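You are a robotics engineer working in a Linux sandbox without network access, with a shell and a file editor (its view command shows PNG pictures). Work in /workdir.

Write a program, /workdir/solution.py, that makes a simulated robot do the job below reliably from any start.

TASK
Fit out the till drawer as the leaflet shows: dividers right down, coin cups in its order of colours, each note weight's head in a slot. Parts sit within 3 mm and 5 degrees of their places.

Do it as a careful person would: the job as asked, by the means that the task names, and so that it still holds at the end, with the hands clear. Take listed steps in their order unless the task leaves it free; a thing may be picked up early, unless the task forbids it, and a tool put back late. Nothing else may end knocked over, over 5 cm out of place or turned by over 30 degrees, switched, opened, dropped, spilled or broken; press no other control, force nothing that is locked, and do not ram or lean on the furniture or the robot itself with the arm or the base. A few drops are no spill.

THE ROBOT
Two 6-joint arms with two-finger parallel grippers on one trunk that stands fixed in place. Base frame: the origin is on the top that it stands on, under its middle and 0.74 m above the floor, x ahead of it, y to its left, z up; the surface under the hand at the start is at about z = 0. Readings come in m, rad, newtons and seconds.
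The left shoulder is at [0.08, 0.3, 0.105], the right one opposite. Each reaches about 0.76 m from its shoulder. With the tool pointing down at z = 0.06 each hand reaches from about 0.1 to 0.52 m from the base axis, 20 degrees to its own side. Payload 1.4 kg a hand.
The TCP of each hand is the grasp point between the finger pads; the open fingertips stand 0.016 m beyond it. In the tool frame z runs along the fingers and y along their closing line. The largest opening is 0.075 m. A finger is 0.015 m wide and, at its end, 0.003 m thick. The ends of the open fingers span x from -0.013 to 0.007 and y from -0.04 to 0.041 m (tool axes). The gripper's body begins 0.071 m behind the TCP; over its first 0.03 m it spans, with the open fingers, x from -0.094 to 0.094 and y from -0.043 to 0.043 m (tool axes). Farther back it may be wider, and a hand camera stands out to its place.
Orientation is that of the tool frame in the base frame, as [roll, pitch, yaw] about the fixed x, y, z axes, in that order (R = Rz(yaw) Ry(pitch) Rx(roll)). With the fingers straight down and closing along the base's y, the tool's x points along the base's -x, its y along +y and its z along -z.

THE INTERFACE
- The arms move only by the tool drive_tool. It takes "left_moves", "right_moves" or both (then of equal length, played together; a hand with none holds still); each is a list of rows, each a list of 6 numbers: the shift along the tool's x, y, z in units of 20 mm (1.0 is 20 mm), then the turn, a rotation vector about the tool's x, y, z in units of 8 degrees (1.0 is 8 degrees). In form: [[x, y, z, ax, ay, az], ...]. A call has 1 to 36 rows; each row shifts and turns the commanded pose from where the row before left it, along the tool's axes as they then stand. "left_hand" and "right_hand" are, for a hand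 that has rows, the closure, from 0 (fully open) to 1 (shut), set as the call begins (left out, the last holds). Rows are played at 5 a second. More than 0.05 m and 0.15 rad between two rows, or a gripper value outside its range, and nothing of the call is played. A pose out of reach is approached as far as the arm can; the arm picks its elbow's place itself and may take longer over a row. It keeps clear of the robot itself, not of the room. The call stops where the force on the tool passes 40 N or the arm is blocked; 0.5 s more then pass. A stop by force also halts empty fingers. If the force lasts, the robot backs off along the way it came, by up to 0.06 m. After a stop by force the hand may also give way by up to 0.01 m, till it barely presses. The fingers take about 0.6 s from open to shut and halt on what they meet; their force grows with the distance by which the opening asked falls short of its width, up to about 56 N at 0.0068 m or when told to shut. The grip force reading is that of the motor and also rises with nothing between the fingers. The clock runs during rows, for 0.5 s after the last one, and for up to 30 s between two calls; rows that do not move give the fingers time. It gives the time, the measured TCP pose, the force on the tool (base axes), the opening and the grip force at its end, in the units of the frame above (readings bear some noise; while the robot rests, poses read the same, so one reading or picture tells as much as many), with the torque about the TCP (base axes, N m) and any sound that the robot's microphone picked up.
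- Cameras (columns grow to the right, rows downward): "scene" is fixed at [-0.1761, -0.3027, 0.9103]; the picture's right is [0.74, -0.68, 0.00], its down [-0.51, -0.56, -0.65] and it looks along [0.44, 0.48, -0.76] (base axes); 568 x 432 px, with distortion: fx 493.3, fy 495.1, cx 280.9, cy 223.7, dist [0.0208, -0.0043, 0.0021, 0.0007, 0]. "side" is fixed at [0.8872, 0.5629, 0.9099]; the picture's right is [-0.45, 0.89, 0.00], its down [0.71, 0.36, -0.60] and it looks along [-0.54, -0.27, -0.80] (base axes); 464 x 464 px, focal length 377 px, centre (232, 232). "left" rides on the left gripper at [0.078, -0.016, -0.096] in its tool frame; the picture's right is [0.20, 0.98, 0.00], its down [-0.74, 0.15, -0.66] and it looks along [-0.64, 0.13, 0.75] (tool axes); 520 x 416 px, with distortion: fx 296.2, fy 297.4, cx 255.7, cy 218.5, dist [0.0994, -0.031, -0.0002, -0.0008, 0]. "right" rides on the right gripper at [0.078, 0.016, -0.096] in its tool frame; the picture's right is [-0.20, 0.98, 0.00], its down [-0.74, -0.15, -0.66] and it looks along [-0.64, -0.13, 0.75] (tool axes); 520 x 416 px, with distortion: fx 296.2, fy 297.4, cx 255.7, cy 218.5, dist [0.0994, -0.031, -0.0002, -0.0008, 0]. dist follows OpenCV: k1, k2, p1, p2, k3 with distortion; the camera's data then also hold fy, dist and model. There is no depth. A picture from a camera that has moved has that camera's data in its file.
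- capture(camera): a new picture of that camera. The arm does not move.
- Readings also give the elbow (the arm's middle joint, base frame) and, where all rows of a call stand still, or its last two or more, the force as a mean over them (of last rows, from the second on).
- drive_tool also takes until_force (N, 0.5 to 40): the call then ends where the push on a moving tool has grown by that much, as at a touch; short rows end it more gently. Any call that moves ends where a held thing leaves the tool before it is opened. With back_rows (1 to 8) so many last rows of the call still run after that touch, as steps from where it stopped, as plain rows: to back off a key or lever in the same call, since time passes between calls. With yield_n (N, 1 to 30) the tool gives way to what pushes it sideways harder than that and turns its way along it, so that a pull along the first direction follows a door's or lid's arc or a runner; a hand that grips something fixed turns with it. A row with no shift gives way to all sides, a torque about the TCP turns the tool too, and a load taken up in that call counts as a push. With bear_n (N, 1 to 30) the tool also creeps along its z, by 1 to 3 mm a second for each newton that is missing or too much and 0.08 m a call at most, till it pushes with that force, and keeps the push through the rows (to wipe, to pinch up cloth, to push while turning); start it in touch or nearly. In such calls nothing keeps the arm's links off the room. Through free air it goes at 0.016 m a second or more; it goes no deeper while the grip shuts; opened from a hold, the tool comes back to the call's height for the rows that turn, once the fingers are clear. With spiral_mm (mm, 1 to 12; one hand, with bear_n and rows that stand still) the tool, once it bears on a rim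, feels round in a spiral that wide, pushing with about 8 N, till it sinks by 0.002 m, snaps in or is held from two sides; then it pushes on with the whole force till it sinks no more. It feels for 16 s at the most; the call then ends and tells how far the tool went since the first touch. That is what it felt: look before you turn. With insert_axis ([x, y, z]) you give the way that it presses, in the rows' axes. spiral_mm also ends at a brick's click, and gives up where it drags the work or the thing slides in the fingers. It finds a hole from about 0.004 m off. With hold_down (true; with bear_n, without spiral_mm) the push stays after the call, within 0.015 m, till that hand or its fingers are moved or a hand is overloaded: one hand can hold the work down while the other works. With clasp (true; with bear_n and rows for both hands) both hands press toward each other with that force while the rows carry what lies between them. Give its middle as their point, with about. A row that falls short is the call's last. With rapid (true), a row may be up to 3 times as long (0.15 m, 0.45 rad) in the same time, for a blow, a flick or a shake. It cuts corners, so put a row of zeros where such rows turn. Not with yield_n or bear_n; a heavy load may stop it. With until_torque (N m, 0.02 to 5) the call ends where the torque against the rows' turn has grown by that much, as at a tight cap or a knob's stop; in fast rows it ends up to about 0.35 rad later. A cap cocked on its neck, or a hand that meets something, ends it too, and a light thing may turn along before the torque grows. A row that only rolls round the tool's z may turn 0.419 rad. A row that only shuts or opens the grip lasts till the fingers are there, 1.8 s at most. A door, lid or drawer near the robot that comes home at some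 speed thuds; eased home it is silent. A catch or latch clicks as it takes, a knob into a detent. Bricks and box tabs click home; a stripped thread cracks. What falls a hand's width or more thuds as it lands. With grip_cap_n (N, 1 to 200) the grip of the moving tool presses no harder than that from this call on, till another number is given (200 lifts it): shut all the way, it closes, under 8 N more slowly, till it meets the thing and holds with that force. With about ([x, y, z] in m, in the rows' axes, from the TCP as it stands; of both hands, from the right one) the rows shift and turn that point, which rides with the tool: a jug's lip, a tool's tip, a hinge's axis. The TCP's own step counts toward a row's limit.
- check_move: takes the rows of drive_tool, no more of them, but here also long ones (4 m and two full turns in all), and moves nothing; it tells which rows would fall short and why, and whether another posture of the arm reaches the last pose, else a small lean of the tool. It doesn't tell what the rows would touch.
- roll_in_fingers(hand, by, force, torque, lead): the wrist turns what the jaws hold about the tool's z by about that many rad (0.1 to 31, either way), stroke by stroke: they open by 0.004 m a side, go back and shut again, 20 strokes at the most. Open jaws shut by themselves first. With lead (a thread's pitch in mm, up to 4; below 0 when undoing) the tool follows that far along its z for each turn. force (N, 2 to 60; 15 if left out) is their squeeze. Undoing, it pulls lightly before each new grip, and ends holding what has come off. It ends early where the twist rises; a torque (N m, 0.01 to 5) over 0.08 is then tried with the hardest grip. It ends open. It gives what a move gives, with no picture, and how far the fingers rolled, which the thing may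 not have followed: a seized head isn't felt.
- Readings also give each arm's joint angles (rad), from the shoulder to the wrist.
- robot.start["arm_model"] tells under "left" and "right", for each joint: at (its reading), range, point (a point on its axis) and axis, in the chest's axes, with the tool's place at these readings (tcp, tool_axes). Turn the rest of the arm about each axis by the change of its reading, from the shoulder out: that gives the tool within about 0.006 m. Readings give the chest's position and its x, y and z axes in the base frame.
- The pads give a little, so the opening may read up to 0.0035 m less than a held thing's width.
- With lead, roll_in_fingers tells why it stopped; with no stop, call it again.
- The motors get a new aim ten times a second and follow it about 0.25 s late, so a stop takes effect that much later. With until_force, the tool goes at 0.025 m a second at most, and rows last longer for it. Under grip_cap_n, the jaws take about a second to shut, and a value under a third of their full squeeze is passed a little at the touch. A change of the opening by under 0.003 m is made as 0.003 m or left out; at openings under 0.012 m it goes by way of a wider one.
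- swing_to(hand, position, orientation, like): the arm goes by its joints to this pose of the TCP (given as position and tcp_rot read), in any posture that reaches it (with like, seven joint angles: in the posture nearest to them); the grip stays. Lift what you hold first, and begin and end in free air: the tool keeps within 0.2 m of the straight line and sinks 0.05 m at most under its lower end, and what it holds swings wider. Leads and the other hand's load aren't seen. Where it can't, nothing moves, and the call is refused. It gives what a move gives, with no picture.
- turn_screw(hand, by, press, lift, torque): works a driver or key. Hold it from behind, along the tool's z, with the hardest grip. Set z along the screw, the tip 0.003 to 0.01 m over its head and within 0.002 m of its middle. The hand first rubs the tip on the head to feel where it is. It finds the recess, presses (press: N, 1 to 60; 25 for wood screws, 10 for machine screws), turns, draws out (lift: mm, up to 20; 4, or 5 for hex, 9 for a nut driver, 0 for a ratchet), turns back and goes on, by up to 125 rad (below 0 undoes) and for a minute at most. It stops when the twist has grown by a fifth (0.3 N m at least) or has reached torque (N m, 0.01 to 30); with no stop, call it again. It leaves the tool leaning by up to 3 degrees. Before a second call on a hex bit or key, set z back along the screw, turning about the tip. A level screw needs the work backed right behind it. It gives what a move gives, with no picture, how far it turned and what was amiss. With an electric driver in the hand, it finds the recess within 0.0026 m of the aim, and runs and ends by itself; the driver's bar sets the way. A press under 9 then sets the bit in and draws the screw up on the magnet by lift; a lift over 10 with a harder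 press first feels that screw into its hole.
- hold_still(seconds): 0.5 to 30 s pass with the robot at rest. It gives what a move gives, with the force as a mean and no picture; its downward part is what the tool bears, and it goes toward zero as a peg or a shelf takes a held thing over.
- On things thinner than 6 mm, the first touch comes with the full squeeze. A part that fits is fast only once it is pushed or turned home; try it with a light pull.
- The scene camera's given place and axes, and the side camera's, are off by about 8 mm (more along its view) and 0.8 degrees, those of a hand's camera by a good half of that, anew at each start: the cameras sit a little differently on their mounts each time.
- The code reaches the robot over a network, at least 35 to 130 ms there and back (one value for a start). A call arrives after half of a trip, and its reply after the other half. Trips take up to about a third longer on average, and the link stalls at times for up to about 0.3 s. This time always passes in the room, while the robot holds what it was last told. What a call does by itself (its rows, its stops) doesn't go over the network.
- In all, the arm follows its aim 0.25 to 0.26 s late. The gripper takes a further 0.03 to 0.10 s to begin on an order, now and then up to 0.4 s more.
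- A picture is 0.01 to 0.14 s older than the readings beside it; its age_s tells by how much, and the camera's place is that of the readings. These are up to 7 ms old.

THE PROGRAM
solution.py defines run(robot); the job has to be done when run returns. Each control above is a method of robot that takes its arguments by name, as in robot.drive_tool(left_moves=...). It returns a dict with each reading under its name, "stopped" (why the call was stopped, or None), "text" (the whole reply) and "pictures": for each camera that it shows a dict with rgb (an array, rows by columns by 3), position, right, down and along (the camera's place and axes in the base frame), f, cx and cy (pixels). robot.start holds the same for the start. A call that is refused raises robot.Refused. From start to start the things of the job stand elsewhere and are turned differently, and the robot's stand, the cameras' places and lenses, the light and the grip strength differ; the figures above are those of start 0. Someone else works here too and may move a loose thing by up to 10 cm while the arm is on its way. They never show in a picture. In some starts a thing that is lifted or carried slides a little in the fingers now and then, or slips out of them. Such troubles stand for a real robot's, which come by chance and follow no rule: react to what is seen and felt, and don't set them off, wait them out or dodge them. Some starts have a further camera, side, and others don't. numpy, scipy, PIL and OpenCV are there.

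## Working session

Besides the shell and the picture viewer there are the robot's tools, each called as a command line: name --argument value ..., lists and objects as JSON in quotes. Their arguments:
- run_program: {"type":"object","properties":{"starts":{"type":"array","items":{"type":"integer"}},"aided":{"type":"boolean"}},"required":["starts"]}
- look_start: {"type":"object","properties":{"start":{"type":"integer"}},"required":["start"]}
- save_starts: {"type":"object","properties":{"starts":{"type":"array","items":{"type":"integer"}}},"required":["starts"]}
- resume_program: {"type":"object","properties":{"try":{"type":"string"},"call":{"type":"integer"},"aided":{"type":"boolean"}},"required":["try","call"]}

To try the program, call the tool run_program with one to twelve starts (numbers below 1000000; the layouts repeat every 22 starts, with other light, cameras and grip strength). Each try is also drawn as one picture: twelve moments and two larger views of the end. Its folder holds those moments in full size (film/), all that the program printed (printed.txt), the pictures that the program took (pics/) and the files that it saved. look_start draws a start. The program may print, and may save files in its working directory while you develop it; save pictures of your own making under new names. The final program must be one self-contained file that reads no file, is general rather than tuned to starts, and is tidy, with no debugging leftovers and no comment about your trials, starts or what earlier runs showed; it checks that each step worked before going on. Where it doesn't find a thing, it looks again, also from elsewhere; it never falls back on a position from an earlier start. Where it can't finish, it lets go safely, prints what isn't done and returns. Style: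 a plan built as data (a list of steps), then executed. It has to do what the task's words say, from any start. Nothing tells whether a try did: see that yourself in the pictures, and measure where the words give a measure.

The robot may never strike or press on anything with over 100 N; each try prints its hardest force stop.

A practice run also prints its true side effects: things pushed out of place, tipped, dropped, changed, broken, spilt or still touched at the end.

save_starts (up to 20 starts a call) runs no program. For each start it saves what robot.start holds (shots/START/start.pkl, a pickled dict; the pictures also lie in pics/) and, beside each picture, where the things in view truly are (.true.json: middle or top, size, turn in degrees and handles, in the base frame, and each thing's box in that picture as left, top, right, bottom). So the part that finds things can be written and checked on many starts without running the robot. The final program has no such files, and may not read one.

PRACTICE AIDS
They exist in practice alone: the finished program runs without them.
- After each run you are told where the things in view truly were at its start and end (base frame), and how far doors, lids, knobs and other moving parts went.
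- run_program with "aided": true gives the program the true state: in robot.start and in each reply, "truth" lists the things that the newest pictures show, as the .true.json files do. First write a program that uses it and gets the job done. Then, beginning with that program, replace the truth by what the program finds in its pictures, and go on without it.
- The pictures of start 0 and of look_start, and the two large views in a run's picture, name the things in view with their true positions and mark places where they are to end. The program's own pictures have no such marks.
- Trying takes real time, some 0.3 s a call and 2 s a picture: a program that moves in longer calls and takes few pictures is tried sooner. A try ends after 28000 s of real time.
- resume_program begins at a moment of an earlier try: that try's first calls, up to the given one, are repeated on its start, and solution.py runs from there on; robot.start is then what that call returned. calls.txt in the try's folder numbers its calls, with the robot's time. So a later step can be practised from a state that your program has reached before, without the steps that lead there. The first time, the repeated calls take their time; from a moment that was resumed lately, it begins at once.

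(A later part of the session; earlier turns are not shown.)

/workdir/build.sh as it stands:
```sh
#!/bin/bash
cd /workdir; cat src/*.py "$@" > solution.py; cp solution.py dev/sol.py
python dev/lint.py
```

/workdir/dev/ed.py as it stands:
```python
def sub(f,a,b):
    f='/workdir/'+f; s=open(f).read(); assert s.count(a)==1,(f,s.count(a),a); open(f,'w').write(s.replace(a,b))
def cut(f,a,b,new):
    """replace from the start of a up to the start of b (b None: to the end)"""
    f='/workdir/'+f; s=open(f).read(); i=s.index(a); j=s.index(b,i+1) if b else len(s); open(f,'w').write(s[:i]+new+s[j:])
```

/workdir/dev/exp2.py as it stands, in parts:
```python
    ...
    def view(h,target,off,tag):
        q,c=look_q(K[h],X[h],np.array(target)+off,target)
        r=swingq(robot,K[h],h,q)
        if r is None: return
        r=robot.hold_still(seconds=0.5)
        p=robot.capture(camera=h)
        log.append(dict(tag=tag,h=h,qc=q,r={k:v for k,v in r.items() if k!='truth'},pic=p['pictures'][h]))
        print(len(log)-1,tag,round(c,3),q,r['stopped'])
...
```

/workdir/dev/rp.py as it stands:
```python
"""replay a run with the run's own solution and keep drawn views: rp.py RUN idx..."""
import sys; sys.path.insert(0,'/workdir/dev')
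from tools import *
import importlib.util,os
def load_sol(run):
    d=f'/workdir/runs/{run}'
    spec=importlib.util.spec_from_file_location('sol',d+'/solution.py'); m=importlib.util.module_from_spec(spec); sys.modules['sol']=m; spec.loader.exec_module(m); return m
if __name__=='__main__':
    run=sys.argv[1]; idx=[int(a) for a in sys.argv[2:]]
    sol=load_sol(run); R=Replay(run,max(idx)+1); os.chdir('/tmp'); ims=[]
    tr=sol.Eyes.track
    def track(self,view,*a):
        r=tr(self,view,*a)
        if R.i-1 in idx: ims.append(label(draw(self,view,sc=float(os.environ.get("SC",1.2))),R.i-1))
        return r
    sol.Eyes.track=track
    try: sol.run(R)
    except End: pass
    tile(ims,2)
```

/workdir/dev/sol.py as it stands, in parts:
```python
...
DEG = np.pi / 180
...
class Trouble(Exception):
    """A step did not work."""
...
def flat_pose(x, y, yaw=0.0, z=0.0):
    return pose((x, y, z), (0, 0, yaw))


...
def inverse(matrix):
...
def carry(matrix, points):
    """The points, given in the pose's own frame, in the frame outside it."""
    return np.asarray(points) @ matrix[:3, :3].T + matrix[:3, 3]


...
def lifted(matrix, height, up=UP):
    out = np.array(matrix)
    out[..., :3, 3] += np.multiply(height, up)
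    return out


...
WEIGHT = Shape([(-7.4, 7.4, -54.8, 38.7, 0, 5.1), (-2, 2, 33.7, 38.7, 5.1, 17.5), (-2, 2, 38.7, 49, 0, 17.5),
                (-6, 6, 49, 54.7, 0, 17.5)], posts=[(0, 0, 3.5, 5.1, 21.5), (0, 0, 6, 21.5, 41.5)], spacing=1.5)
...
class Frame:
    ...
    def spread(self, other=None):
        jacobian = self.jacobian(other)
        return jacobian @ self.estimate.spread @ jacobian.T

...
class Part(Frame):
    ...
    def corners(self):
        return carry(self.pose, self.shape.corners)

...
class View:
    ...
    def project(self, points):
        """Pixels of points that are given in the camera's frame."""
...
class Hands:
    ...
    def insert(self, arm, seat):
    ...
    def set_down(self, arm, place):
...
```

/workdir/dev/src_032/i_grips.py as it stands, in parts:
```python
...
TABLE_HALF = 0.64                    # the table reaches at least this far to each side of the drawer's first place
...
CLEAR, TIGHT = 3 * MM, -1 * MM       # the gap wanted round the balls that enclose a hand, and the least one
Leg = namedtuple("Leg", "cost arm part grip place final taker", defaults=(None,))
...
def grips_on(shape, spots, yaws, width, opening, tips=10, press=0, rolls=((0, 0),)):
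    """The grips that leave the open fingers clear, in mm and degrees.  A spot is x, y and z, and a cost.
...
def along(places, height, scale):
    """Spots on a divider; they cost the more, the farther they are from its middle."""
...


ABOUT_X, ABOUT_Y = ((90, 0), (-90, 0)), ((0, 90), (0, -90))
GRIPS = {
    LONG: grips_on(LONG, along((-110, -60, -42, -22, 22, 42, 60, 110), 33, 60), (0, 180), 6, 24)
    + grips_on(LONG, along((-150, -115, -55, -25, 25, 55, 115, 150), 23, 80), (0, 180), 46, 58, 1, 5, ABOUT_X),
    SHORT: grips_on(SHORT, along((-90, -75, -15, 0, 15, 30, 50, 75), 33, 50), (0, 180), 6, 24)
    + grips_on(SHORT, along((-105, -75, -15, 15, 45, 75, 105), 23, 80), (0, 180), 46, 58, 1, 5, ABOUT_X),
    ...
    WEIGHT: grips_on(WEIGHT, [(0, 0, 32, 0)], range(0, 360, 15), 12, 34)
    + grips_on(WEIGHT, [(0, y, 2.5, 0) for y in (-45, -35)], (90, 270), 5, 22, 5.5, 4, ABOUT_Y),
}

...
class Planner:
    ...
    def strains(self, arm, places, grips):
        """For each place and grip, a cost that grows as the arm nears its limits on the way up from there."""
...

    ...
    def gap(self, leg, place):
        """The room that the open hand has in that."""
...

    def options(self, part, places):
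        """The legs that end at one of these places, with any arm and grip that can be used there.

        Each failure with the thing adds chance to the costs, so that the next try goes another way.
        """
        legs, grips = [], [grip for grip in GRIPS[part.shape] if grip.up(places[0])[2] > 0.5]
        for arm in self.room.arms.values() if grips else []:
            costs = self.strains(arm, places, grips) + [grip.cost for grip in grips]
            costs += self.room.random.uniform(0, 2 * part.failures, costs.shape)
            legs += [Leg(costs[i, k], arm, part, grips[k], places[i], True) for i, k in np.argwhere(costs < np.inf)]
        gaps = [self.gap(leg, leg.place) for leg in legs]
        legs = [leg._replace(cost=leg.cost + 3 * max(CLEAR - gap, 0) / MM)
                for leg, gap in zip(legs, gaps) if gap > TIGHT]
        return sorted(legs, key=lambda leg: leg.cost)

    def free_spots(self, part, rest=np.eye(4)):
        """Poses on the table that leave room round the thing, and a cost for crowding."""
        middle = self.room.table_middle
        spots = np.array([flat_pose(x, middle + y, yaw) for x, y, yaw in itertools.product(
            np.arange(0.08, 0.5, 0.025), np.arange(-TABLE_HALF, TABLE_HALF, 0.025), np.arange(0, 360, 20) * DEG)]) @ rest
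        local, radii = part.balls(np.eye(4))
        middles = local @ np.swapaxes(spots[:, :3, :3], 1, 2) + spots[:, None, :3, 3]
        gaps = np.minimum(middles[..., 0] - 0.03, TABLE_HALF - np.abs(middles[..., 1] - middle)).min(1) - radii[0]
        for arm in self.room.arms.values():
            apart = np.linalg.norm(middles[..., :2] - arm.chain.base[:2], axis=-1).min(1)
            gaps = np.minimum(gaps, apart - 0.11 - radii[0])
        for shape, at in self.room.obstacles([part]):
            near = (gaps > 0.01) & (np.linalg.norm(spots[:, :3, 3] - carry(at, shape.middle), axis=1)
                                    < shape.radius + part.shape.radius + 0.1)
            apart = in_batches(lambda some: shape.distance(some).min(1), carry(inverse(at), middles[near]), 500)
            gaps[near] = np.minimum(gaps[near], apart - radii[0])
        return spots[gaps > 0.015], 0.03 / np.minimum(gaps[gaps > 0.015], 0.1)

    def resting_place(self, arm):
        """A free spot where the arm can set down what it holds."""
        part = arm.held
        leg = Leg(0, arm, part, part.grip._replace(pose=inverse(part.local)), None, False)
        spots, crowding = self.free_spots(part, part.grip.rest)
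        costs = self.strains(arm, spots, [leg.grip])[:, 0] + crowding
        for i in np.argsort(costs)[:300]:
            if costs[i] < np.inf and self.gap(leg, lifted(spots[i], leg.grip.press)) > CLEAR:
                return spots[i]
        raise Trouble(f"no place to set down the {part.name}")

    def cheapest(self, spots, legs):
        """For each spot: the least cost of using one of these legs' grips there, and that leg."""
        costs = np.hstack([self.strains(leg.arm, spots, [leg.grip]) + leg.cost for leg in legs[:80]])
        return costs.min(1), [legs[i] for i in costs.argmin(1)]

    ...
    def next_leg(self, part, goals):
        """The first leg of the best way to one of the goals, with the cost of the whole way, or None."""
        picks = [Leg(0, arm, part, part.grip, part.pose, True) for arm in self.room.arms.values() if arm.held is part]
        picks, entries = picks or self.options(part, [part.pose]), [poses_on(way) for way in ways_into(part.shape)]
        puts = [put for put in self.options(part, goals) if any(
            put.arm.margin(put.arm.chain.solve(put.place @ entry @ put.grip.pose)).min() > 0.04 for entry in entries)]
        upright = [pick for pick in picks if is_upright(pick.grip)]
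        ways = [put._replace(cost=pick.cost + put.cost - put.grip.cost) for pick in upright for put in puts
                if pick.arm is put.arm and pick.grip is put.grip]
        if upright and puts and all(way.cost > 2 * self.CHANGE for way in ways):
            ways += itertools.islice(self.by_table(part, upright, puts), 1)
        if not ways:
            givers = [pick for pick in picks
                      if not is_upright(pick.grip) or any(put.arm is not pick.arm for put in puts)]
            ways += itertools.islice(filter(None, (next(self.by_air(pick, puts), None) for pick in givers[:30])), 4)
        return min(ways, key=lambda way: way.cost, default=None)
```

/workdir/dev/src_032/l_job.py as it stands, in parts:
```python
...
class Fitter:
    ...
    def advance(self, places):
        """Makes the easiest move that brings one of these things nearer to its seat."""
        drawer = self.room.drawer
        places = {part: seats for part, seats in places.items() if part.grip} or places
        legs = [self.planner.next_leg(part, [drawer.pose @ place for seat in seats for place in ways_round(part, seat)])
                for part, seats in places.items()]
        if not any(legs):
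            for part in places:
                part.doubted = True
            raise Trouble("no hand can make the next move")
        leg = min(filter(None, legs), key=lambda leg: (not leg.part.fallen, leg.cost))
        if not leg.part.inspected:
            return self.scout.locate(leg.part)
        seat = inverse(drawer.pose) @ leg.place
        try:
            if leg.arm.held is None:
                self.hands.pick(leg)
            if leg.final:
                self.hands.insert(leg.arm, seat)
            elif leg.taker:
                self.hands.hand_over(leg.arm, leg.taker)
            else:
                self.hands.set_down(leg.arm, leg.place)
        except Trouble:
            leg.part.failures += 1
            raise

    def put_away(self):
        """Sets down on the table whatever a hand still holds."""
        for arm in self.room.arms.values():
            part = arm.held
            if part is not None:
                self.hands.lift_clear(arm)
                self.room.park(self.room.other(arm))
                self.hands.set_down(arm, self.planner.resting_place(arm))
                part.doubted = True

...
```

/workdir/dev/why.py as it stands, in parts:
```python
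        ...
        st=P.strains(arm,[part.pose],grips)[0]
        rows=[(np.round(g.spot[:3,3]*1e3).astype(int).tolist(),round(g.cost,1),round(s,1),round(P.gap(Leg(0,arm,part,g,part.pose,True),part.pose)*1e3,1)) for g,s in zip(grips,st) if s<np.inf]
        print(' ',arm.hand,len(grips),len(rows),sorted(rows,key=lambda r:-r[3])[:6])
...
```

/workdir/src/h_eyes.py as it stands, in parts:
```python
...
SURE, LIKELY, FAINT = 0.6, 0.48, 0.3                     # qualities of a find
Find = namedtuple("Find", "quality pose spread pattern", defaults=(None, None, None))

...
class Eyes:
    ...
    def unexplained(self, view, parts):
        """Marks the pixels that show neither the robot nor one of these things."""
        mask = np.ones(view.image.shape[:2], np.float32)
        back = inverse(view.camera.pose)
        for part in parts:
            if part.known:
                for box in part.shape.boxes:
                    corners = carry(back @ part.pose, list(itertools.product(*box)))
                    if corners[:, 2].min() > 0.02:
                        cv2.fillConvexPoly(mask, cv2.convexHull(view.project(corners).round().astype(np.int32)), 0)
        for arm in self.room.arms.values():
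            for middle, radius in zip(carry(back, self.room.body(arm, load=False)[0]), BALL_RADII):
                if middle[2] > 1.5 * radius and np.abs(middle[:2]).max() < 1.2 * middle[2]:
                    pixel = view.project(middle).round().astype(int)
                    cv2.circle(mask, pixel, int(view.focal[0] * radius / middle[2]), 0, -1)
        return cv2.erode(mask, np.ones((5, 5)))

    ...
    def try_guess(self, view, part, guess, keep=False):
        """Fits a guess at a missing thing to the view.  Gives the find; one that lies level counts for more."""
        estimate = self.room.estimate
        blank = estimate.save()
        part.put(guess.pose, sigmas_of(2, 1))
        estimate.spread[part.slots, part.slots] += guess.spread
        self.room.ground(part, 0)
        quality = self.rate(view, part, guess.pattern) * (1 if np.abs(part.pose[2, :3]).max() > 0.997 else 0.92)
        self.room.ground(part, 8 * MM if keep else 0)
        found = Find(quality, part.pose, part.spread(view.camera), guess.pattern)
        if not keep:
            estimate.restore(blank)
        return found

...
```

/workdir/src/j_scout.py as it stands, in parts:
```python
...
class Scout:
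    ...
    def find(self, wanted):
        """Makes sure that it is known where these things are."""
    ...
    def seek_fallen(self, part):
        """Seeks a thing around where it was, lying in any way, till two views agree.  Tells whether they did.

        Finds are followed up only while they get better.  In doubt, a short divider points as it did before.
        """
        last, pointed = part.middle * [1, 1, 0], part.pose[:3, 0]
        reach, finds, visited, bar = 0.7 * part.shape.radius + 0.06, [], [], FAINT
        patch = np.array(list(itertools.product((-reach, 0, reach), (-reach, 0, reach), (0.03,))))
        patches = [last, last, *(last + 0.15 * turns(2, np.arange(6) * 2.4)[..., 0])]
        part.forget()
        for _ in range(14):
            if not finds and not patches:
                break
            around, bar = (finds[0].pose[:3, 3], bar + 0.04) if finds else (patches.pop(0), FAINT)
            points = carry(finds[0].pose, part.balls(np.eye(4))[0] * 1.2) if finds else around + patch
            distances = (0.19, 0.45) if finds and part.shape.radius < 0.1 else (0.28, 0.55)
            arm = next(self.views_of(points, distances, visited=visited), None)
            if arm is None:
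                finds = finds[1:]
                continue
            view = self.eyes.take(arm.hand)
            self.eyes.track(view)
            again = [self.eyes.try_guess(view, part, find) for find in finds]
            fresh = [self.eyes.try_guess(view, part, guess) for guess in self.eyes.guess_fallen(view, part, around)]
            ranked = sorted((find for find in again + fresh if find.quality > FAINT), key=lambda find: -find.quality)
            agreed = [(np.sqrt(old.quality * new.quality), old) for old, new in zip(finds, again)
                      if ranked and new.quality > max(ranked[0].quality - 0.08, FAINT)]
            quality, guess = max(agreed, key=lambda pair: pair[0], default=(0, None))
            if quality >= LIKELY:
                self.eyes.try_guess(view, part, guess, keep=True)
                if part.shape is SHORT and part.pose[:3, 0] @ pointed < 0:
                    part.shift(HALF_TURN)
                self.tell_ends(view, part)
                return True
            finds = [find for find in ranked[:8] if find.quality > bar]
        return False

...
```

View /workdir/dev/m.png

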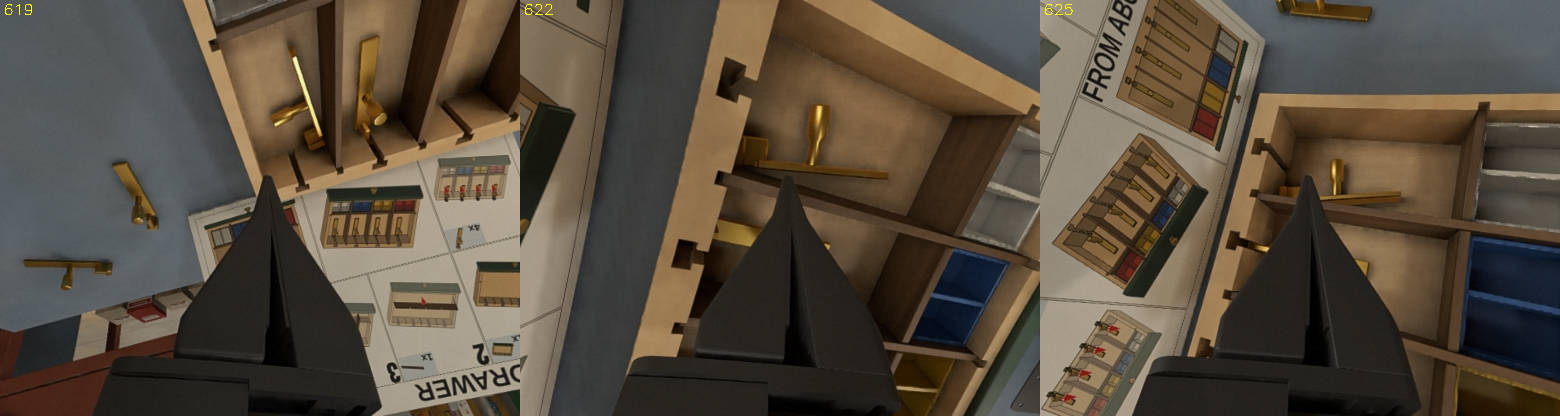

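```bash
cd /workdir && cat > /tmp/e2.py <<'EOF'
import sys; sys.path.insert(0,'/workdir/dev')
from ed import *
sub('src/h_eyes.py','''                    corners = carry(back @ part.pose, list(itertools.product(*box)))
                    if corners[:, 2].min() > 0.02:
                        cv2.fillConvexPoly(mask, cv2.convexHull(view.project(corners).round().astype(np.int32)), 0)
''','''                    points = carry(back @ part.pose, list(itertools.product(*np.linspace(*box.T, 6).T)))
                    pixels = view.project(points[points[:, 2] > 0.02]).round().astype(np.int32)
                    if len(pixels):
                        cv2.fillConvexPoly(mask, cv2.convexHull(pixels), 0)
''')
sub('src/h_eyes.py','''Find = namedtuple("Find", "quality pose spread pattern", defaults=(None, None, None))''',
'''Find = namedtuple("Find", "quality pose spread pattern evidence", defaults=(None, None, None, 0))''')
sub('src/h_eyes.py','''        found = Find(quality, part.pose, part.spread(view.camera), guess.pattern)''',
'''        found = Find(quality, part.pose, part.spread(view.camera), guess.pattern, guess.evidence + quality - FAINT)''')
cut('src/j_scout.py','''            ranked = sorted((find for find in again + fresh''','''                self.eyes.try_guess(view, part, guess, keep=True)''',
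'''            best = max([find.quality for find in again + fresh], default=0)
            agreed = [(new.evidence, old) for old, new in zip(finds, again) if new.quality > max(best - 0.08, FAINT)]
            evidence, guess = max(agreed, key=lambda pair: pair[0], default=(0, None))
            if evidence >= 2 * (LIKELY - FAINT):
''')
sub('src/j_scout.py','''            finds = [find for find in ranked[:8] if find.quality > bar]
''','''            finds = [find for find in again + fresh if find.quality > FAINT and find.evidence > bar]
            finds = sorted(finds, key=lambda find: -find.evidence)[:8]
''')
sub('src/j_scout.py',"[], [], FAINT","[], [], 0")
sub('src/j_scout.py',"(patches.pop(0), FAINT)","(patches.pop(0), 0)")
sub('src/j_scout.py',"till two views agree.  Tells whether they did.","till two or more views agree.  Tells whether they did.")
sub('src/j_scout.py',"Finds are followed up only while they get better.","Finds are followed up only while their evidence grows.")

# planner
sub('src/i_grips.py',"along((-110, -60, -42, -22, 22, 42, 60, 110), 33, 60)","along((-150, -110, -60, -42, -22, 22, 42, 60, 110, 150), 33, 60)")
sub('src/i_grips.py',"along((-90, -75, -15, 0, 15, 30, 50, 75), 33, 50)","along((-105, -90, -75, -15, 0, 15, 30, 50, 75, 105), 33, 50)")
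sub('src/i_grips.py','''    + grips_on(WEIGHT, [(0, y, 2.5, 0) for y in (-45, -35)], (90, 270), 5, 22, 5.5, 4, ABOUT_Y),
''','''    + grips_on(WEIGHT, [(0, y, 2.5, 0) for y in (-45, -35, 22)], (90, 270), 5, 22, 5.5, 4, ABOUT_Y)
    + grips_on(WEIGHT, [(0, 0, z, 0) for z in (28, 34)], (0, 180), 12, 30, 5.5, 4, ABOUT_Y),
''')
sub('src/i_grips.py','''        Each failure with the thing adds chance to the costs, so that the next try goes another way.
''','''        Each failure with the thing adds chance to the costs, so that the next try goes another way, and allows
        for a little less room, since the balls are larger than the hand.
''')
sub('src/i_grips.py','''if gap > TIGHT]''','''if gap > TIGHT * min(1 + part.failures, 4)]''')
cut('src/i_grips.py','''    def resting_place(self, arm):''','''    def cheapest(''','''    def aside(self, leg):
        """The leg, led to a free spot where the thing rests as it did before, or None."""
        spots, crowding = self.free_spots(leg.part, leg.grip.rest)
        costs = self.strains(leg.arm, spots, [leg.grip])[:, 0] + crowding
        for i in np.argsort(costs)[:300]:
            if costs[i] < np.inf and self.gap(leg, lifted(spots[i], leg.grip.press)) > CLEAR:
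                return leg._replace(cost=leg.cost + 3 * self.CHANGE, place=spots[i], final=False)
        return None

''')
sub('src/i_grips.py','''        return min(ways, key=lambda way: way.cost, default=None)''','''        if not ways and picks:
            return self.aside(picks[0])
        return min(ways, key=lambda way: way.cost, default=None)''')
sub('src/i_grips.py','''        spots = np.array([flat_pose(x, middle + y, yaw) for x, y, yaw in itertools.product(
            np.arange(0.08, 0.5, 0.025), np.arange(-TABLE_HALF, TABLE_HALF, 0.025), np.arange(0, 360, 20) * DEG)]) @ rest
''','''        grid = np.arange(0.08, 0.5, 0.025), np.arange(-TABLE_HALF, TABLE_HALF, 0.025), np.arange(0, 360, 20) * DEG
        spots = np.array([flat_pose(x, middle + y, yaw) for x, y, yaw in itertools.product(*grid)]) @ rest
''')
sub('src/l_job.py','''                self.hands.set_down(arm, self.planner.resting_place(arm))
''','''                leg = self.planner.aside(Leg(0, arm, part, part.grip._replace(pose=inverse(part.local)), None, False))
                if leg is None:
                    raise Trouble(f"no place to set down the {part.name}")
                self.hands.set_down(arm, leg.place)
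''')
sub('src/l_job.py','''                part.doubted = True
            raise Trouble("no hand''','''                part.doubted, part.failures = True, part.failures + 1
            raise Trouble("no hand''')
EOF
export OMP_NUM_THREADS=1 OPENBLAS_NUM_THREADS=1
python /tmp/e2.py && ./build.sh dev/rec.py dev/inst.py
C=$(ls dev/cases/032*.pkl | grep -v "108-3[0-9][0-9]"); A=$(echo $C | cut -d' ' -f1-5); B=$(echo $C | cut -d' ' -f6-)
(OUT=/tmp/a.png python dev/thaw.py $A > /tmp/new_a.txt 2>&1 & OUT=/tmp/b.png python dev/thaw.py $B > /tmp/new_b.txt 2>&1; wait); cat /tmp/new_a.txt /tmp/new_b.txt
sed -i 's/round(s,1),round(P.gap(Leg(0,arm,part,g,part.pose,True),part.pose)\*1e3,1))/round(float(s),1),round(float(P.gap(Leg(0,arm,part,g,part.pose,True),part.pose))*1e3,1))/' dev/why.py
(python dev/why.py 032_start19-658 032_start112-599 > /tmp/1.txt & python dev/why.py 032_start108-289 032_start12-617 > /tmp/2.txt; wait); cat /tmp/1.txt /tmp/2.txt
```

```text
032_start108-289 short divider True views 4 err [-1. -1. -0.] z -0..46 true [ 0. 46.] up [-0. -0.  1.] moved 41 13s
032_start112-159 short divider True views 4 err [-3. -1. -1.] z 52..107 true [ 52. 107.] up [0.04 0.   1.  ] moved 29 8s
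032_start112-461 blue cup True views 2 err [-2. -3.  0.] z -0..39 true [ 0. 38.] up [ 0.01 -0.01  1.  ] moved 30 5s
032_start112-599 note weight True views 6 err [-2. -3.  1.] z -1..15 true [-2. 16.] up [-1.    0.01  0.03] moved 76 9s
032_start12-129 short divider True views 6 err [ 1. -1. -0.] z 8..84 true [ 8. 84.] up [-0.3   0.95 -0.03] moved 17 17s
032_start12-433 red cup True views 4 err [ 1.  1. -0.] z -1..38 true [ 0. 38.] up [-0.01 -0.    1.  ] moved 70 6s
032_start12-617 note weight True views 5 err [ 1.  1. -0.] z 8..23 true [ 6. 24.] up [-1.   -0.   -0.04] moved 20 7s
032_start19-204 short divider True views 4 err [ 16.   7. -27.] z 31..80 true [ 60. 106.] up [-0.01 -0.01  1.  ] moved 49 12s
032_start19-436 yellow cup True views 4 err [ 1. -2.  1.] z 0..40 true [ 0. 38.] up [ 0.01 -0.01  1.  ] moved 39 6s
032_start19-658 note weight True views 4 err [ 2. -1. -1.] z -1..14 true [-2. 16.] up [-1.    0.01 -0.03] moved 45 5s
032_start19-658 True
 pose [303. -89.   6.] up [-1.    0.01 -0.03] in drawer [[0.03, 0.15, -0.99, 0.22], [-0.01, -0.99, -0.15, 0.01], [-1.0, 0.01, -0.03, 0.01]] [219.  11.   6.]
  left 90 25 [([0, 22, 2], 0.6, 0.6, -0.2), ([0, 22, 2], 0.3, 1.0, -1.3), ([0, -35, 2], 0.1, 1.1, -4.8), ([0, -45, 2], 0.1, 1.2, -5.8), ([0, -35, 2], 1.8, 0.5, -5.9), ([0, -35, 2], 1.1, 0.6, -6.1)]
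  right 90 37 [([0, 22, 2], 0.6, 0.2, -0.2), ([0, 0, 28], 0.1, 2.5, -0.3), ([0, 22, 2], 0.3, 0.3, -1.3), ([0, 22, 2], 0.1, 0.3, -3.1), ([0, 0, 28], 1.8, 0.2, -3.2), ([0, 0, 34], 2.6, 0.2, -4.2)]
  picks 5 leg (np.float64(15.2), 'right', False, True, array([ 0., 22.,  2.])) 3s
032_start112-599 True
 pose [ 443. -334.    8.] up [-1.    0.01  0.03] in drawer [[0.01, 1.0, 0.07, 0.18], [-0.03, 0.07, -1.0, 0.15], [-1.0, 0.01, 0.03, 0.01]] [182. 154.   6.]
  left 90 0 []
  right 90 54 [([0, 22, 2], 0.3, 0.7, -0.6), ([0, 22, 2], 0.6, 2.0, -2.9), ([0, 22, 2], 0.6, 0.7, -5.6), ([0, 22, 2], 0.3, 1.1, -9.3), ([0, 22, 2], 1.1, 0.7, -11.4), ([0, 22, 2], 0.1, 0.8, -13.9)]
  picks 1 leg (np.float64(23.4), 'right', False, True, array([ 0., 22.,  2.])) 1s
032_start108-289 True
 pose [350. 513.  23.] up [-0. -0.  1.] in drawer [[0.17, 0.99, 0.0, 0.2], [-0.99, 0.17, 0.0, -0.04], [0.0, -0.0, 1.0, -0.0]] [200. -39.  -0.]
  left 210 59 [([50, 0, 33], 1.1, 0.6, -1.2), ([50, 0, 33], 1.3, 0.3, -1.9), ([75, 0, 33], 2.9, 0.3, -2.0), ([105, 0, 33], 4.7, 0.6, -2.4), ([50, 0, 33], 1.6, 0.3, -2.5), ([75, 0, 33], 2.3, 0.8, -2.8)]
  right 210 0 []
  picks 2 leg (np.float64(22.5), 'left', False, False, array([50.,  0., 33.])) 1s
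032_start12-617 True
 pose [460. 196.  15.] up [-1.   -0.   -0.04] in drawer [[-0.04, -0.2, 0.98, 0.1], [-0.01, 0.98, 0.2, 0.05], [-1.0, -0.0, -0.05, 0.02]] [97. 53. 15.]
  left 90 35 [([0, 0, 28], 0.6, 0.3, -0.6), ([0, 0, 34], 0.6, 0.3, -0.9), ([0, 0, 28], 0.3, 0.4, -3.1), ([0, 0, 28], 0.0, 1.7, -3.7), ([0, 0, 34], 0.3, 0.4, -4.0), ([0, 0, 34], 0.0, 2.1, -4.1)]
  right 90 1 [([0, -45, 2], 2.6, 1.5, -36.9)]
  picks 2 leg (np.float64(21.0), 'left', False, False, array([ 0.,  0., 28.])) 2s
```

View /tmp/b.png

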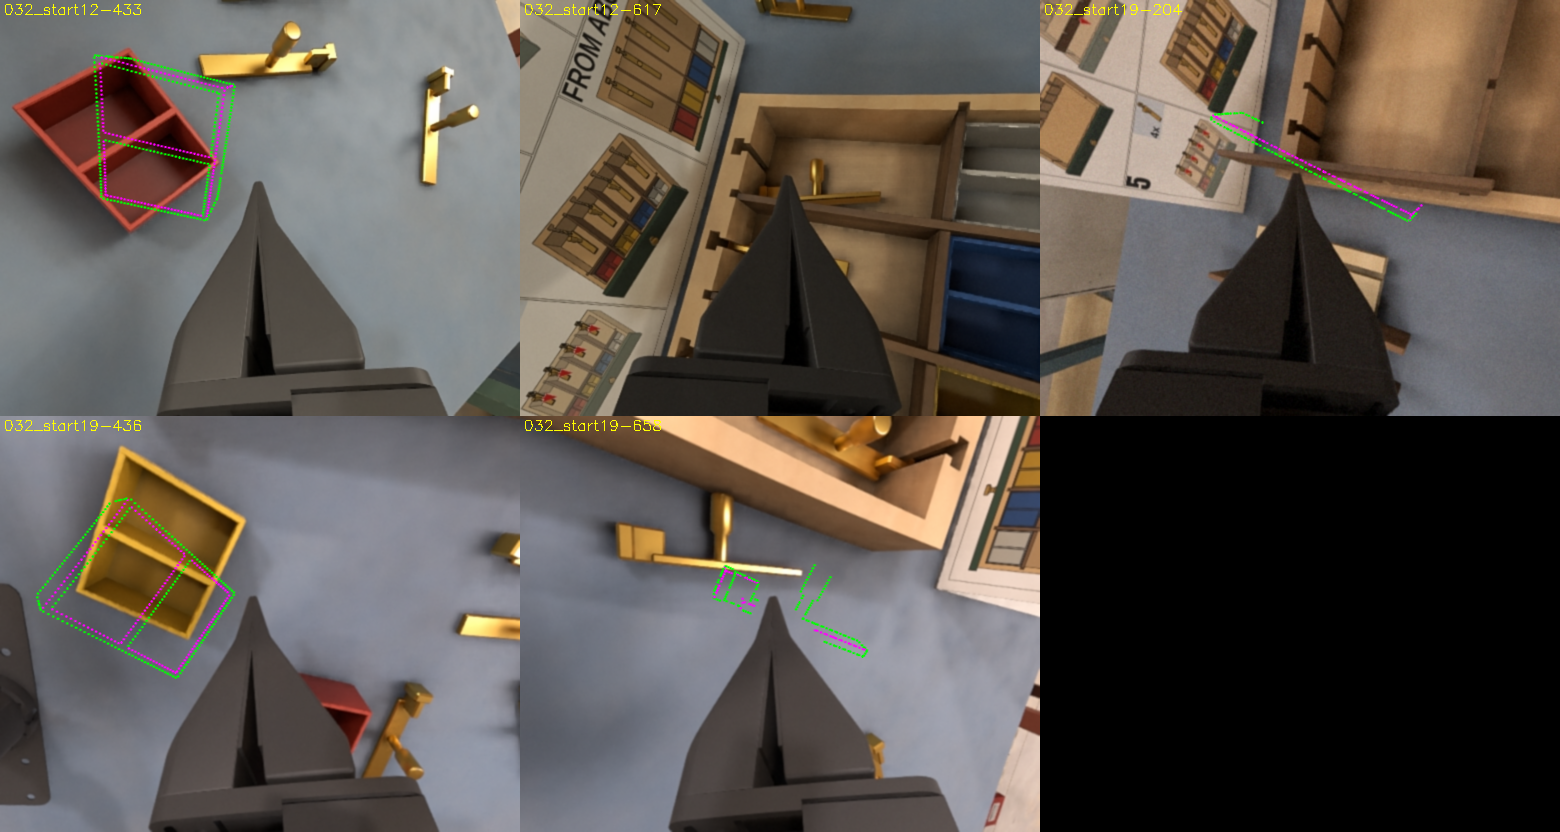

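```bash
cd /workdir && export OMP_NUM_THREADS=1 OPENBLAS_NUM_THREADS=1; (timeout 550 python dev/sim.py 3 > /tmp/1.txt 2>&1 & timeout 550 python dev/sur2.py 031_start100 031_start103 031_start108 031_start110 032_start113 032_start114 > /tmp/2.txt 2>&1; wait); tail -n 6 /tmp/1.txt | cut -c1-200; tail -n 20 /tmp/2.txt | cut -c1-250
```

```text
3 incomplete truth
031_start100 dr0/0 ra1/0 le0/0 lo2/0 sh2/0 sh1/0 sh1/0 re3/0 ye3/0 bl4/1 wh2/1 no2/1 no2/0 no3/0 no5/0
031_start103 dr0/0 ra2/0 le4/0 lo2/0 sh2/0 sh1/0 sh2/0 re2/1 ye2/1 bl3/1 wh2/0 no2/0 no2/1 no3/1 no1/0
031_start108 dr0/0 ra1/1 le2/0 lo1/1 sh1/1 sh1/1 sh1/1 re1/1 ye2/0 bl3/0 wh2/0 no2/0 no3/0 no1/0 no1/0
031_start110 dr0/0 ra2/0 le5/0 lo2/0 sh3/0 sh2/0 sh2/0 re3/0 ye3/1 bl3/0 wh2/1 no2/1 no2/1 no3/1 no2/0
032_start113 dr0/0 ra1/0 le1/0 lo1/0 sh0/0 sh0/0 sh1/0 re0/0 ye0/0 bl1/0 wh1/0 no1/0 no0/0 no1/0 no2/0
032_start114 dr0/0 ra2/0 le2/0 lo2/0 sh2/0 sh1/0 sh1/0 re4/0 ye3/1 bl4/0 wh3/0 no4/1 no4/0 no3/1 no3/0
```

```bash
cd /workdir && export OMP_NUM_THREADS=1 OPENBLAS_NUM_THREADS=1; (timeout 550 python dev/sim.py 0 > /tmp/1.txt 2>&1 & timeout 550 python dev/sim.py 10 > /tmp/2.txt 2>&1; wait); tail -n 4 /tmp/1.txt | cut -c1-200; tail -n 4 /tmp/2.txt | cut -c1-250; cat dev/ev.sh; ./build.sh dev/rec.py dev/inst.py dev/fault.py; cp -r src dev/src_033
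```

```text
The drawer is fitted out.
0 picks 15 hits 0 calls 604 sim 1055s real 162s routes 91 failed 0 bent 8 time 9 max 0.2 detour [0.011 0.012 0.043 0.093 0.299]
The drawer is fitted out.
10 picks 14 hits 0 calls 575 sim 1030s real 138s routes 87 failed 0 bent 12 time 9 max 0.2 detour [0.008 0.01  0.01  0.011 0.011]
#!/bin/bash
# events around troubles: ev.sh RUN [lines after]
grep -v "^#[0-9]* \(hov\|go[0-9]\|\[\)" /workdir/runs/$1/dbg.txt | cut -c1-165 | grep -A${2:-6} -B1 "FAULT\|>>"
```

run_program --starts '[12,19,108,112,115,116]' --aided true

```text
start 12: the program ran to its end; ended at 2115 s after 861 calls; force stops 0; side effects: none; picture: runs/033_start12/film.png
truly, at the start (base frame, m): till drawer middle [0.383, 0.31, 0.033], turned -88.0 degrees; long divider middle [0.253, 0.707, 0.029], turned 12.0 degrees; short divider middle [0.263, 0.658, 0.029], turned 12.0 degrees; short divider middle [0.274, 0.609, 0.029], turned 12.0 degrees; short divider middle [0.284, 0.56, 0.029], turned 12.0 degrees; coin cup middle [0.354, -0.109, 0.019], turned -109.0 degrees; coin cup middle [0.148, 0.041, 0.019], turned -52.0 degrees; coin cup middle [0.129, -0.092, 0.019], turned -137.0 degrees; coin cup middle [0.345, 0.048, 0.019], turned -113.0 degrees; note weight middle [0.473, 0.065, 0.021], turned -82.0 degrees; note weight middle [0.526, -0.004, 0.021], turned -98.0 degrees; note weight middle [0.485, -0.057, 0.021], turned -103.0 degrees; note weight middle [0.627, -0.163, 0.021], turned -34.0 degrees; till drawer leaflet middle [0.672, 0.25, 0.133], turned -87.0 degrees; divider rack middle [0.268, 0.634, 0.009], turned -78.0 degrees
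truly, at the end (base frame, m): till drawer middle [0.383, 0.31, 0.033], turned -88.0 degrees; long divider middle [0.353, 0.309, 0.031], turned -88.0 degrees; short divider middle [0.396, 0.31, 0.031], turned 2.0 degrees; short divider middle [0.399, 0.227, 0.031], turned 2.0 degrees; short divider middle [0.393, 0.394, 0.031], turned 2.0 degrees; coin cup middle [0.312, 0.433, 0.027], turned -88.0 degrees; coin cup middle [0.315, 0.349, 0.027], turned 92.0 degrees; coin cup middle [0.319, 0.265, 0.027], turned -87.0 degrees; coin cup middle [0.322, 0.181, 0.027], turned -87.0 degrees; note weight middle [0.469, 0.272, 0.029], turned -88.0 degrees; note weight middle [0.526, -0.004, 0.021], turned -98.0 degrees; note weight middle [0.458, 0.182, 0.015], turned 84.0 degrees; note weight middle [0.627, -0.163, 0.021], turned -34.0 degrees; divider rack middle [0.269, 0.631, 0.009], turned -78.0 degrees
the short dividers: the short divider slipped out of the left hand; trying again
the short dividers: the short divider is not where it was; trying again
the coin cups: the red cup slipped out of the left hand; trying again
the note weights: the note weight slipped out of the left hand; trying again
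the note weights: the note weight is not where it was; trying again
the note weights: the note weight is not where it was; trying again
the note weights: the note weight is not where it was; trying again
the note weights: the note weight is not where it was; trying again
the note weights: the note weight is not where it was; trying again
the note weights: the note weight is not where it was; trying again
the note weights: the note weight is not where it was; trying again
the note weights: the note weight is not where it was; trying again
the note weights: the note weight is not where it was; trying again
the note weights: the note weight is not where it was; trying again
the note weights: the note weight is not where it was; trying again
Not done: the note weights (too many tries failed).

start 19: the program ran to its end; ended at 2640 s after 1196 calls; force stops 0; side effects: none; picture: runs/033_start19/film.png
truly, at the start (base frame, m): till drawer middle [0.288, 0.116, 0.033], turned -90.0 degrees; long divider middle [0.391, 0.518, 0.029], turned -1.0 degrees; short divider middle [0.39, 0.468, 0.029], turned -1.0 degrees; short divider middle [0.39, 0.418, 0.029], turned -1.0 degrees; short divider middle [0.389, 0.368, 0.029], turned -1.0 degrees; coin cup middle [0.3, -0.284, 0.019], turned -97.0 degrees; coin cup middle [0.181, -0.196, 0.019], turned -112.0 degrees; coin cup middle [0.224, -0.39, 0.019], turned 93.0 degrees; coin cup middle [0.303, -0.183, 0.019], turned -91.0 degrees; note weight middle [0.453, -0.143, 0.021], turned 78.0 degrees; note weight middle [0.455, -0.187, 0.021], turned -88.0 degrees; note weight middle [0.504, -0.279, 0.021], turned 31.0 degrees; note weight middle [0.382, -0.298, 0.021], turned -4.0 degrees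; divider rack middle [0.39, 0.443, 0.009], turned -91.0 degrees; till drawer leaflet middle [0.603, 0.128, 0.133], turned -90.0 degrees
truly, at the end (base frame, m): till drawer middle [0.286, 0.115, 0.033], turned -90.0 degrees; long divider middle [0.256, 0.115, 0.031], turned -90.0 degrees; short divider middle [0.3, 0.116, 0.031], turned 0.0 degrees; short divider middle [0.299, 0.2, 0.031], turned 0.0 degrees; short divider middle [0.299, 0.032, 0.031], turned 0.0 degrees; coin cup middle [0.219, 0.242, 0.027], turned -90.0 degrees; coin cup middle [0.22, 0.157, 0.027], turned -89.0 degrees; coin cup middle [0.22, 0.074, 0.027], turned 90.0 degrees; coin cup middle [0.22, -0.011, 0.027], turned -90.0 degrees; note weight middle [0.504, -0.279, 0.021], turned 31.0 degrees; note weight middle [0.37, 0.073, 0.029], turned -89.0 degrees; divider rack middle [0.39, 0.443, 0.009], turned -91.0 degrees
the short dividers: the short divider slipped out of the left hand; trying again
the coin cups: the yellow cup is not where it was; trying again
the coin cups: the yellow cup slipped out of the left hand; trying again
the note weights: the note weight slipped out of the right hand; trying again
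Not done: the note weights (the note weight was not found).

start 108: the program ran to its end; ended at 2046 s after 863 calls; force stops 0; side effects: none; picture: runs/033_start108/film.png
truly, at the start (base frame, m): till drawer middle [0.32, 0.315, 0.033], turned 89.0 degrees; long divider middle [0.262, 0.709, 0.029], turned 5.0 degrees; short divider middle [0.267, 0.66, 0.029], turned 5.0 degrees; short divider middle [0.272, 0.61, 0.029], turned 5.0 degrees; short divider middle [0.276, 0.56, 0.029], turned 5.0 degrees; coin cup middle [0.38, -0.085, 0.019], turned -37.0 degrees; coin cup middle [0.148, 0.028, 0.019], turned 49.0 degrees; coin cup middle [0.214, -0.166, 0.019], turned 145.0 degrees; coin cup middle [0.317, 0.038, 0.019], turned -62.0 degrees; note weight middle [0.598, 0.113, 0.021], turned -87.0 degrees; note weight middle [0.536, 0.048, 0.021], turned 89.0 degrees; note weight middle [0.571, -0.081, 0.021], turned -158.0 degrees; note weight middle [0.51, -0.19, 0.021], turned -90.0 degrees; till drawer leaflet middle [0.619, 0.395, 0.133], turned -94.0 degrees; divider rack middle [0.269, 0.635, 0.009], turned -85.0 degrees
truly, at the end (base frame, m): till drawer middle [0.32, 0.315, 0.033], turned 89.0 degrees; long divider middle [0.349, 0.315, 0.031], turned 89.0 degrees; short divider middle [0.307, 0.315, 0.031], turned 179.0 degrees; short divider middle [0.308, 0.399, 0.031], turned 179.0 degrees; short divider middle [0.305, 0.232, 0.031], turned 179.0 degrees; coin cup middle [0.382, 0.189, 0.027], turned 89.0 degrees; coin cup middle [0.385, 0.272, 0.027], turned 89.0 degrees; coin cup middle [0.387, 0.355, 0.027], turned -91.0 degrees; coin cup middle [0.388, 0.439, 0.027], turned -91.0 degrees; note weight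 middle [0.234, 0.274, 0.029], turned 88.0 degrees; note weight middle [0.232, 0.191, 0.029], turned 89.0 degrees; note weight middle [0.236, 0.359, 0.029], turned 88.0 degrees; note weight middle [0.238, 0.442, 0.029], turned 88.0 degrees; divider rack middle [0.269, 0.635, 0.009], turned -85.0 degrees; till drawer leaflet middle [0.619, 0.395, 0.133], turned -94.0 degrees
the short dividers: the short divider slipped out of the left hand; trying again
the short dividers: the short divider is not where it was; trying again
the coin cups: the red cup slipped out of the right hand; trying again
the note weights: the note weight slipped out of the left hand; trying again
The drawer is fitted out.

start 112: the program ran to its end; ended at 1788 s after 810 calls; force stops 0; side effects: none; picture: runs/033_start112/film.png
truly, at the start (base frame, m): till drawer middle [0.308, -0.141, 0.033], turned -93.0 degrees; long divider middle [0.363, 0.283, 0.029], turned -12.0 degrees; short divider middle [0.353, 0.234, 0.029], turned -12.0 degrees; short divider middle [0.343, 0.185, 0.029], turned -12.0 degrees; short divider middle [0.333, 0.136, 0.029], turned -12.0 degrees; coin cup middle [0.32, -0.635, 0.019], turned -118.0 degrees; coin cup middle [0.263, -0.511, 0.019], turned 94.0 degrees; coin cup middle [0.047, -0.479, 0.019], turned -178.0 degrees; coin cup middle [0.249, -0.401, 0.019], turned -168.0 degrees; note weight middle [0.429, -0.417, 0.021], turned -87.0 degrees; note weight middle [0.567, -0.472, 0.021], turned -109.0 degrees; note weight middle [0.398, -0.54, 0.021], turned 91.0 degrees; note weight middle [0.581, -0.621, 0.021], turned 103.0 degrees; divider rack middle [0.348, 0.209, 0.009], turned -102.0 degrees
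truly, at the end (base frame, m): till drawer middle [0.308, -0.141, 0.033], turned -93.0 degrees; long divider middle [0.277, -0.14, 0.031], turned -93.0 degrees; short divider middle [0.324, -0.058, 0.031], turned -3.0 degrees; short divider middle [0.316, -0.226, 0.031], turned -3.0 degrees; short divider middle [0.321, -0.142, 0.031], turned -3.0 degrees; coin cup middle [0.248, -0.014, 0.027], turned -93.0 degrees; coin cup middle [0.244, -0.097, 0.027], turned 87.0 degrees; coin cup middle [0.24, -0.181, 0.027], turned -93.0 degrees; coin cup middle [0.236, -0.264, 0.027], turned -93.0 degrees; note weight middle [0.386, -0.272, 0.029], turned -92.0 degrees; note weight middle [0.39, -0.187, 0.029], turned -92.0 degrees; note weight middle [0.394, -0.103, 0.029], turned -92.0 degrees; note weight middle [0.398, -0.019, 0.029], turned -93.0 degrees; divider rack middle [0.348, 0.208, 0.009], turned -102.0 degrees
the short dividers: the short divider slipped out of the left hand; trying again
the coin cups: the blue cup slipped out of the right hand; trying again
the note weights: the note weight slipped out of the right hand; trying again
The drawer is fitted out.

start 115: the program ran to its end; ended at 3621 s after 1776 calls; force stops 1, the hardest at 41 N; side effects: none; picture: runs/033_start115/film.png
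truly, at the start (base frame, m): till drawer middle [0.301, 0.051, 0.033], turned -94.0 degrees; long divider middle [0.3, 0.47, 0.029], turned 24.0 degrees; short divider middle [0.321, 0.425, 0.029], turned 24.0 degrees; short divider middle [0.341, 0.379, 0.029], turned 24.0 degrees; short divider middle [0.361, 0.333, 0.029], turned 24.0 degrees; coin cup middle [0.362, -0.372, 0.019], turned -15.0 degrees; coin cup middle [0.179, -0.231, 0.019], turned 137.0 degrees; coin cup middle [0.231, -0.394, 0.019], turned 57.0 degrees; coin cup middle [0.283, -0.204, 0.019], turned -86.0 degrees; note weight middle [0.536, -0.183, 0.021], turned -95.0 degrees; note weight middle [0.431, -0.248, 0.021], turned 99.0 degrees; note weight middle [0.497, -0.31, 0.021], turned -97.0 degrees; note weight middle [0.546, -0.431, 0.021], turned -41.0 degrees; divider rack middle [0.331, 0.402, 0.009], turned -66.0 degrees; till drawer leaflet middle [0.624, 0.078, 0.133], turned -93.0 degrees
truly, at the end (base frame, m): till drawer middle [0.301, 0.051, 0.033], turned -94.0 degrees; long divider middle [0.287, -0.547, 0.023], turned 1.0 degrees; short divider middle [0.321, 0.425, 0.029], turned 24.0 degrees; short divider middle [0.341, 0.379, 0.029], turned 24.0 degrees; short divider middle [0.361, 0.333, 0.029], turned 24.0 degrees; coin cup middle [0.362, -0.372, 0.019], turned -15.0 degrees; coin cup middle [0.179, -0.231, 0.019], turned 137.0 degrees; coin cup middle [0.231, -0.394, 0.019], turned 57.0 degrees; coin cup middle [0.283, -0.204, 0.019], turned -86.0 degrees; note weight middle [0.536, -0.183, 0.021], turned -95.0 degrees; note weight middle [0.431, -0.248, 0.021], turned 99.0 degrees; note weight middle [0.497, -0.31, 0.021], turned -97.0 degrees; note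 weight middle [0.546, -0.431, 0.021], turned -41.0 degrees; divider rack middle [0.331, 0.402, 0.009], turned -66.0 degrees
the long divider: the long divider did not go in; trying again
the long divider: the long divider did not go in; trying again
the long divider: the long divider did not go in; trying again
the long divider: the long divider is not where it was; trying again
the long divider: the long divider did not go in; trying again
the long divider: the long divider did not go in; trying again
the long divider: the long divider did not go in; trying again
the long divider: the long divider did not go in; trying again
the long divider: the long divider did not go in; trying again
the long divider: the long divider did not go in; trying again
the long divider: the long divider did not go in; trying again
the long divider: the long divider did not go in; trying again
Not done: the long divider, the short dividers, the coin cups, the note weights (too many tries failed).

start 116: the program ran to its end; ended at 1080 s after 423 calls; force stops 0; side effects: none; picture: runs/033_start116/film.png
truly, at the start (base frame, m): till drawer middle [0.269, 0.061, 0.033], turned -95.0 degrees; long divider middle [0.33, 0.471, 0.029], turned 5.0 degrees; short divider middle [0.334, 0.421, 0.029], turned 5.0 degrees; short divider middle [0.339, 0.372, 0.029], turned 5.0 degrees; short divider middle [0.344, 0.322, 0.029], turned 5.0 degrees; coin cup middle [0.376, -0.342, 0.019], turned -155.0 degrees; coin cup middle [0.171, -0.229, 0.019], turned -73.0 degrees; coin cup middle [0.265, -0.368, 0.019], turned -83.0 degrees; coin cup middle [0.282, -0.201, 0.019], turned -92.0 degrees; note weight middle [0.482, -0.163, 0.021], turned 90.0 degrees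; note weight middle [0.502, -0.228, 0.021], turned -75.0 degrees; note weight middle [0.539, -0.301, 0.021], turned -69.0 degrees; note weight middle [0.499, -0.43, 0.021], turned -120.0 degrees; divider rack middle [0.337, 0.397, 0.009], turned -85.0 degrees; till drawer leaflet middle [0.606, 0.112, 0.133], turned -86.0 degrees
truly, at the end (base frame, m): till drawer middle [0.269, 0.061, 0.033], turned -95.0 degrees; long divider middle [0.33, 0.471, 0.029], turned 5.0 degrees; short divider middle [0.334, 0.421, 0.029], turned 5.0 degrees; short divider middle [0.339, 0.372, 0.029], turned 5.0 degrees; short divider middle [0.339, 0.322, 0.029], turned 6.0 degrees; coin cup middle [0.376, -0.342, 0.019], turned -155.0 degrees; coin cup middle [0.171, -0.229, 0.019], turned -73.0 degrees; coin cup middle [0.265, -0.368, 0.019], turned -83.0 degrees; coin cup middle [0.282, -0.201, 0.019], turned -92.0 degrees; note weight middle [0.482, -0.163, 0.021], turned 90.0 degrees; note weight middle [0.502, -0.228, 0.021], turned -75.0 degrees; note weight middle [0.539, -0.301, 0.021], turned -69.0 degrees; note weight middle [0.499, -0.43, 0.021], turned -120.0 degrees; divider rack middle [0.337, 0.397, 0.009], turned -85.0 degrees
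looking round: the leaflet could not be read; trying again
looking round: the leaflet could not be read; trying again
looking round: the leaflet could not be read; trying again
looking round: the leaflet could not be read; trying again
looking round: the leaflet could not be read; trying again
looking round: the leaflet could not be read; trying again
looking round: the leaflet could not be read; trying again
looking round: the leaflet could not be read; trying again
looking round: the leaflet could not be read; trying again
looking round: the leaflet could not be read; trying again
looking round: the leaflet could not be read; trying again
looking round: the leaflet could not be read; trying again
Not done: all of it (too many tries failed).
```

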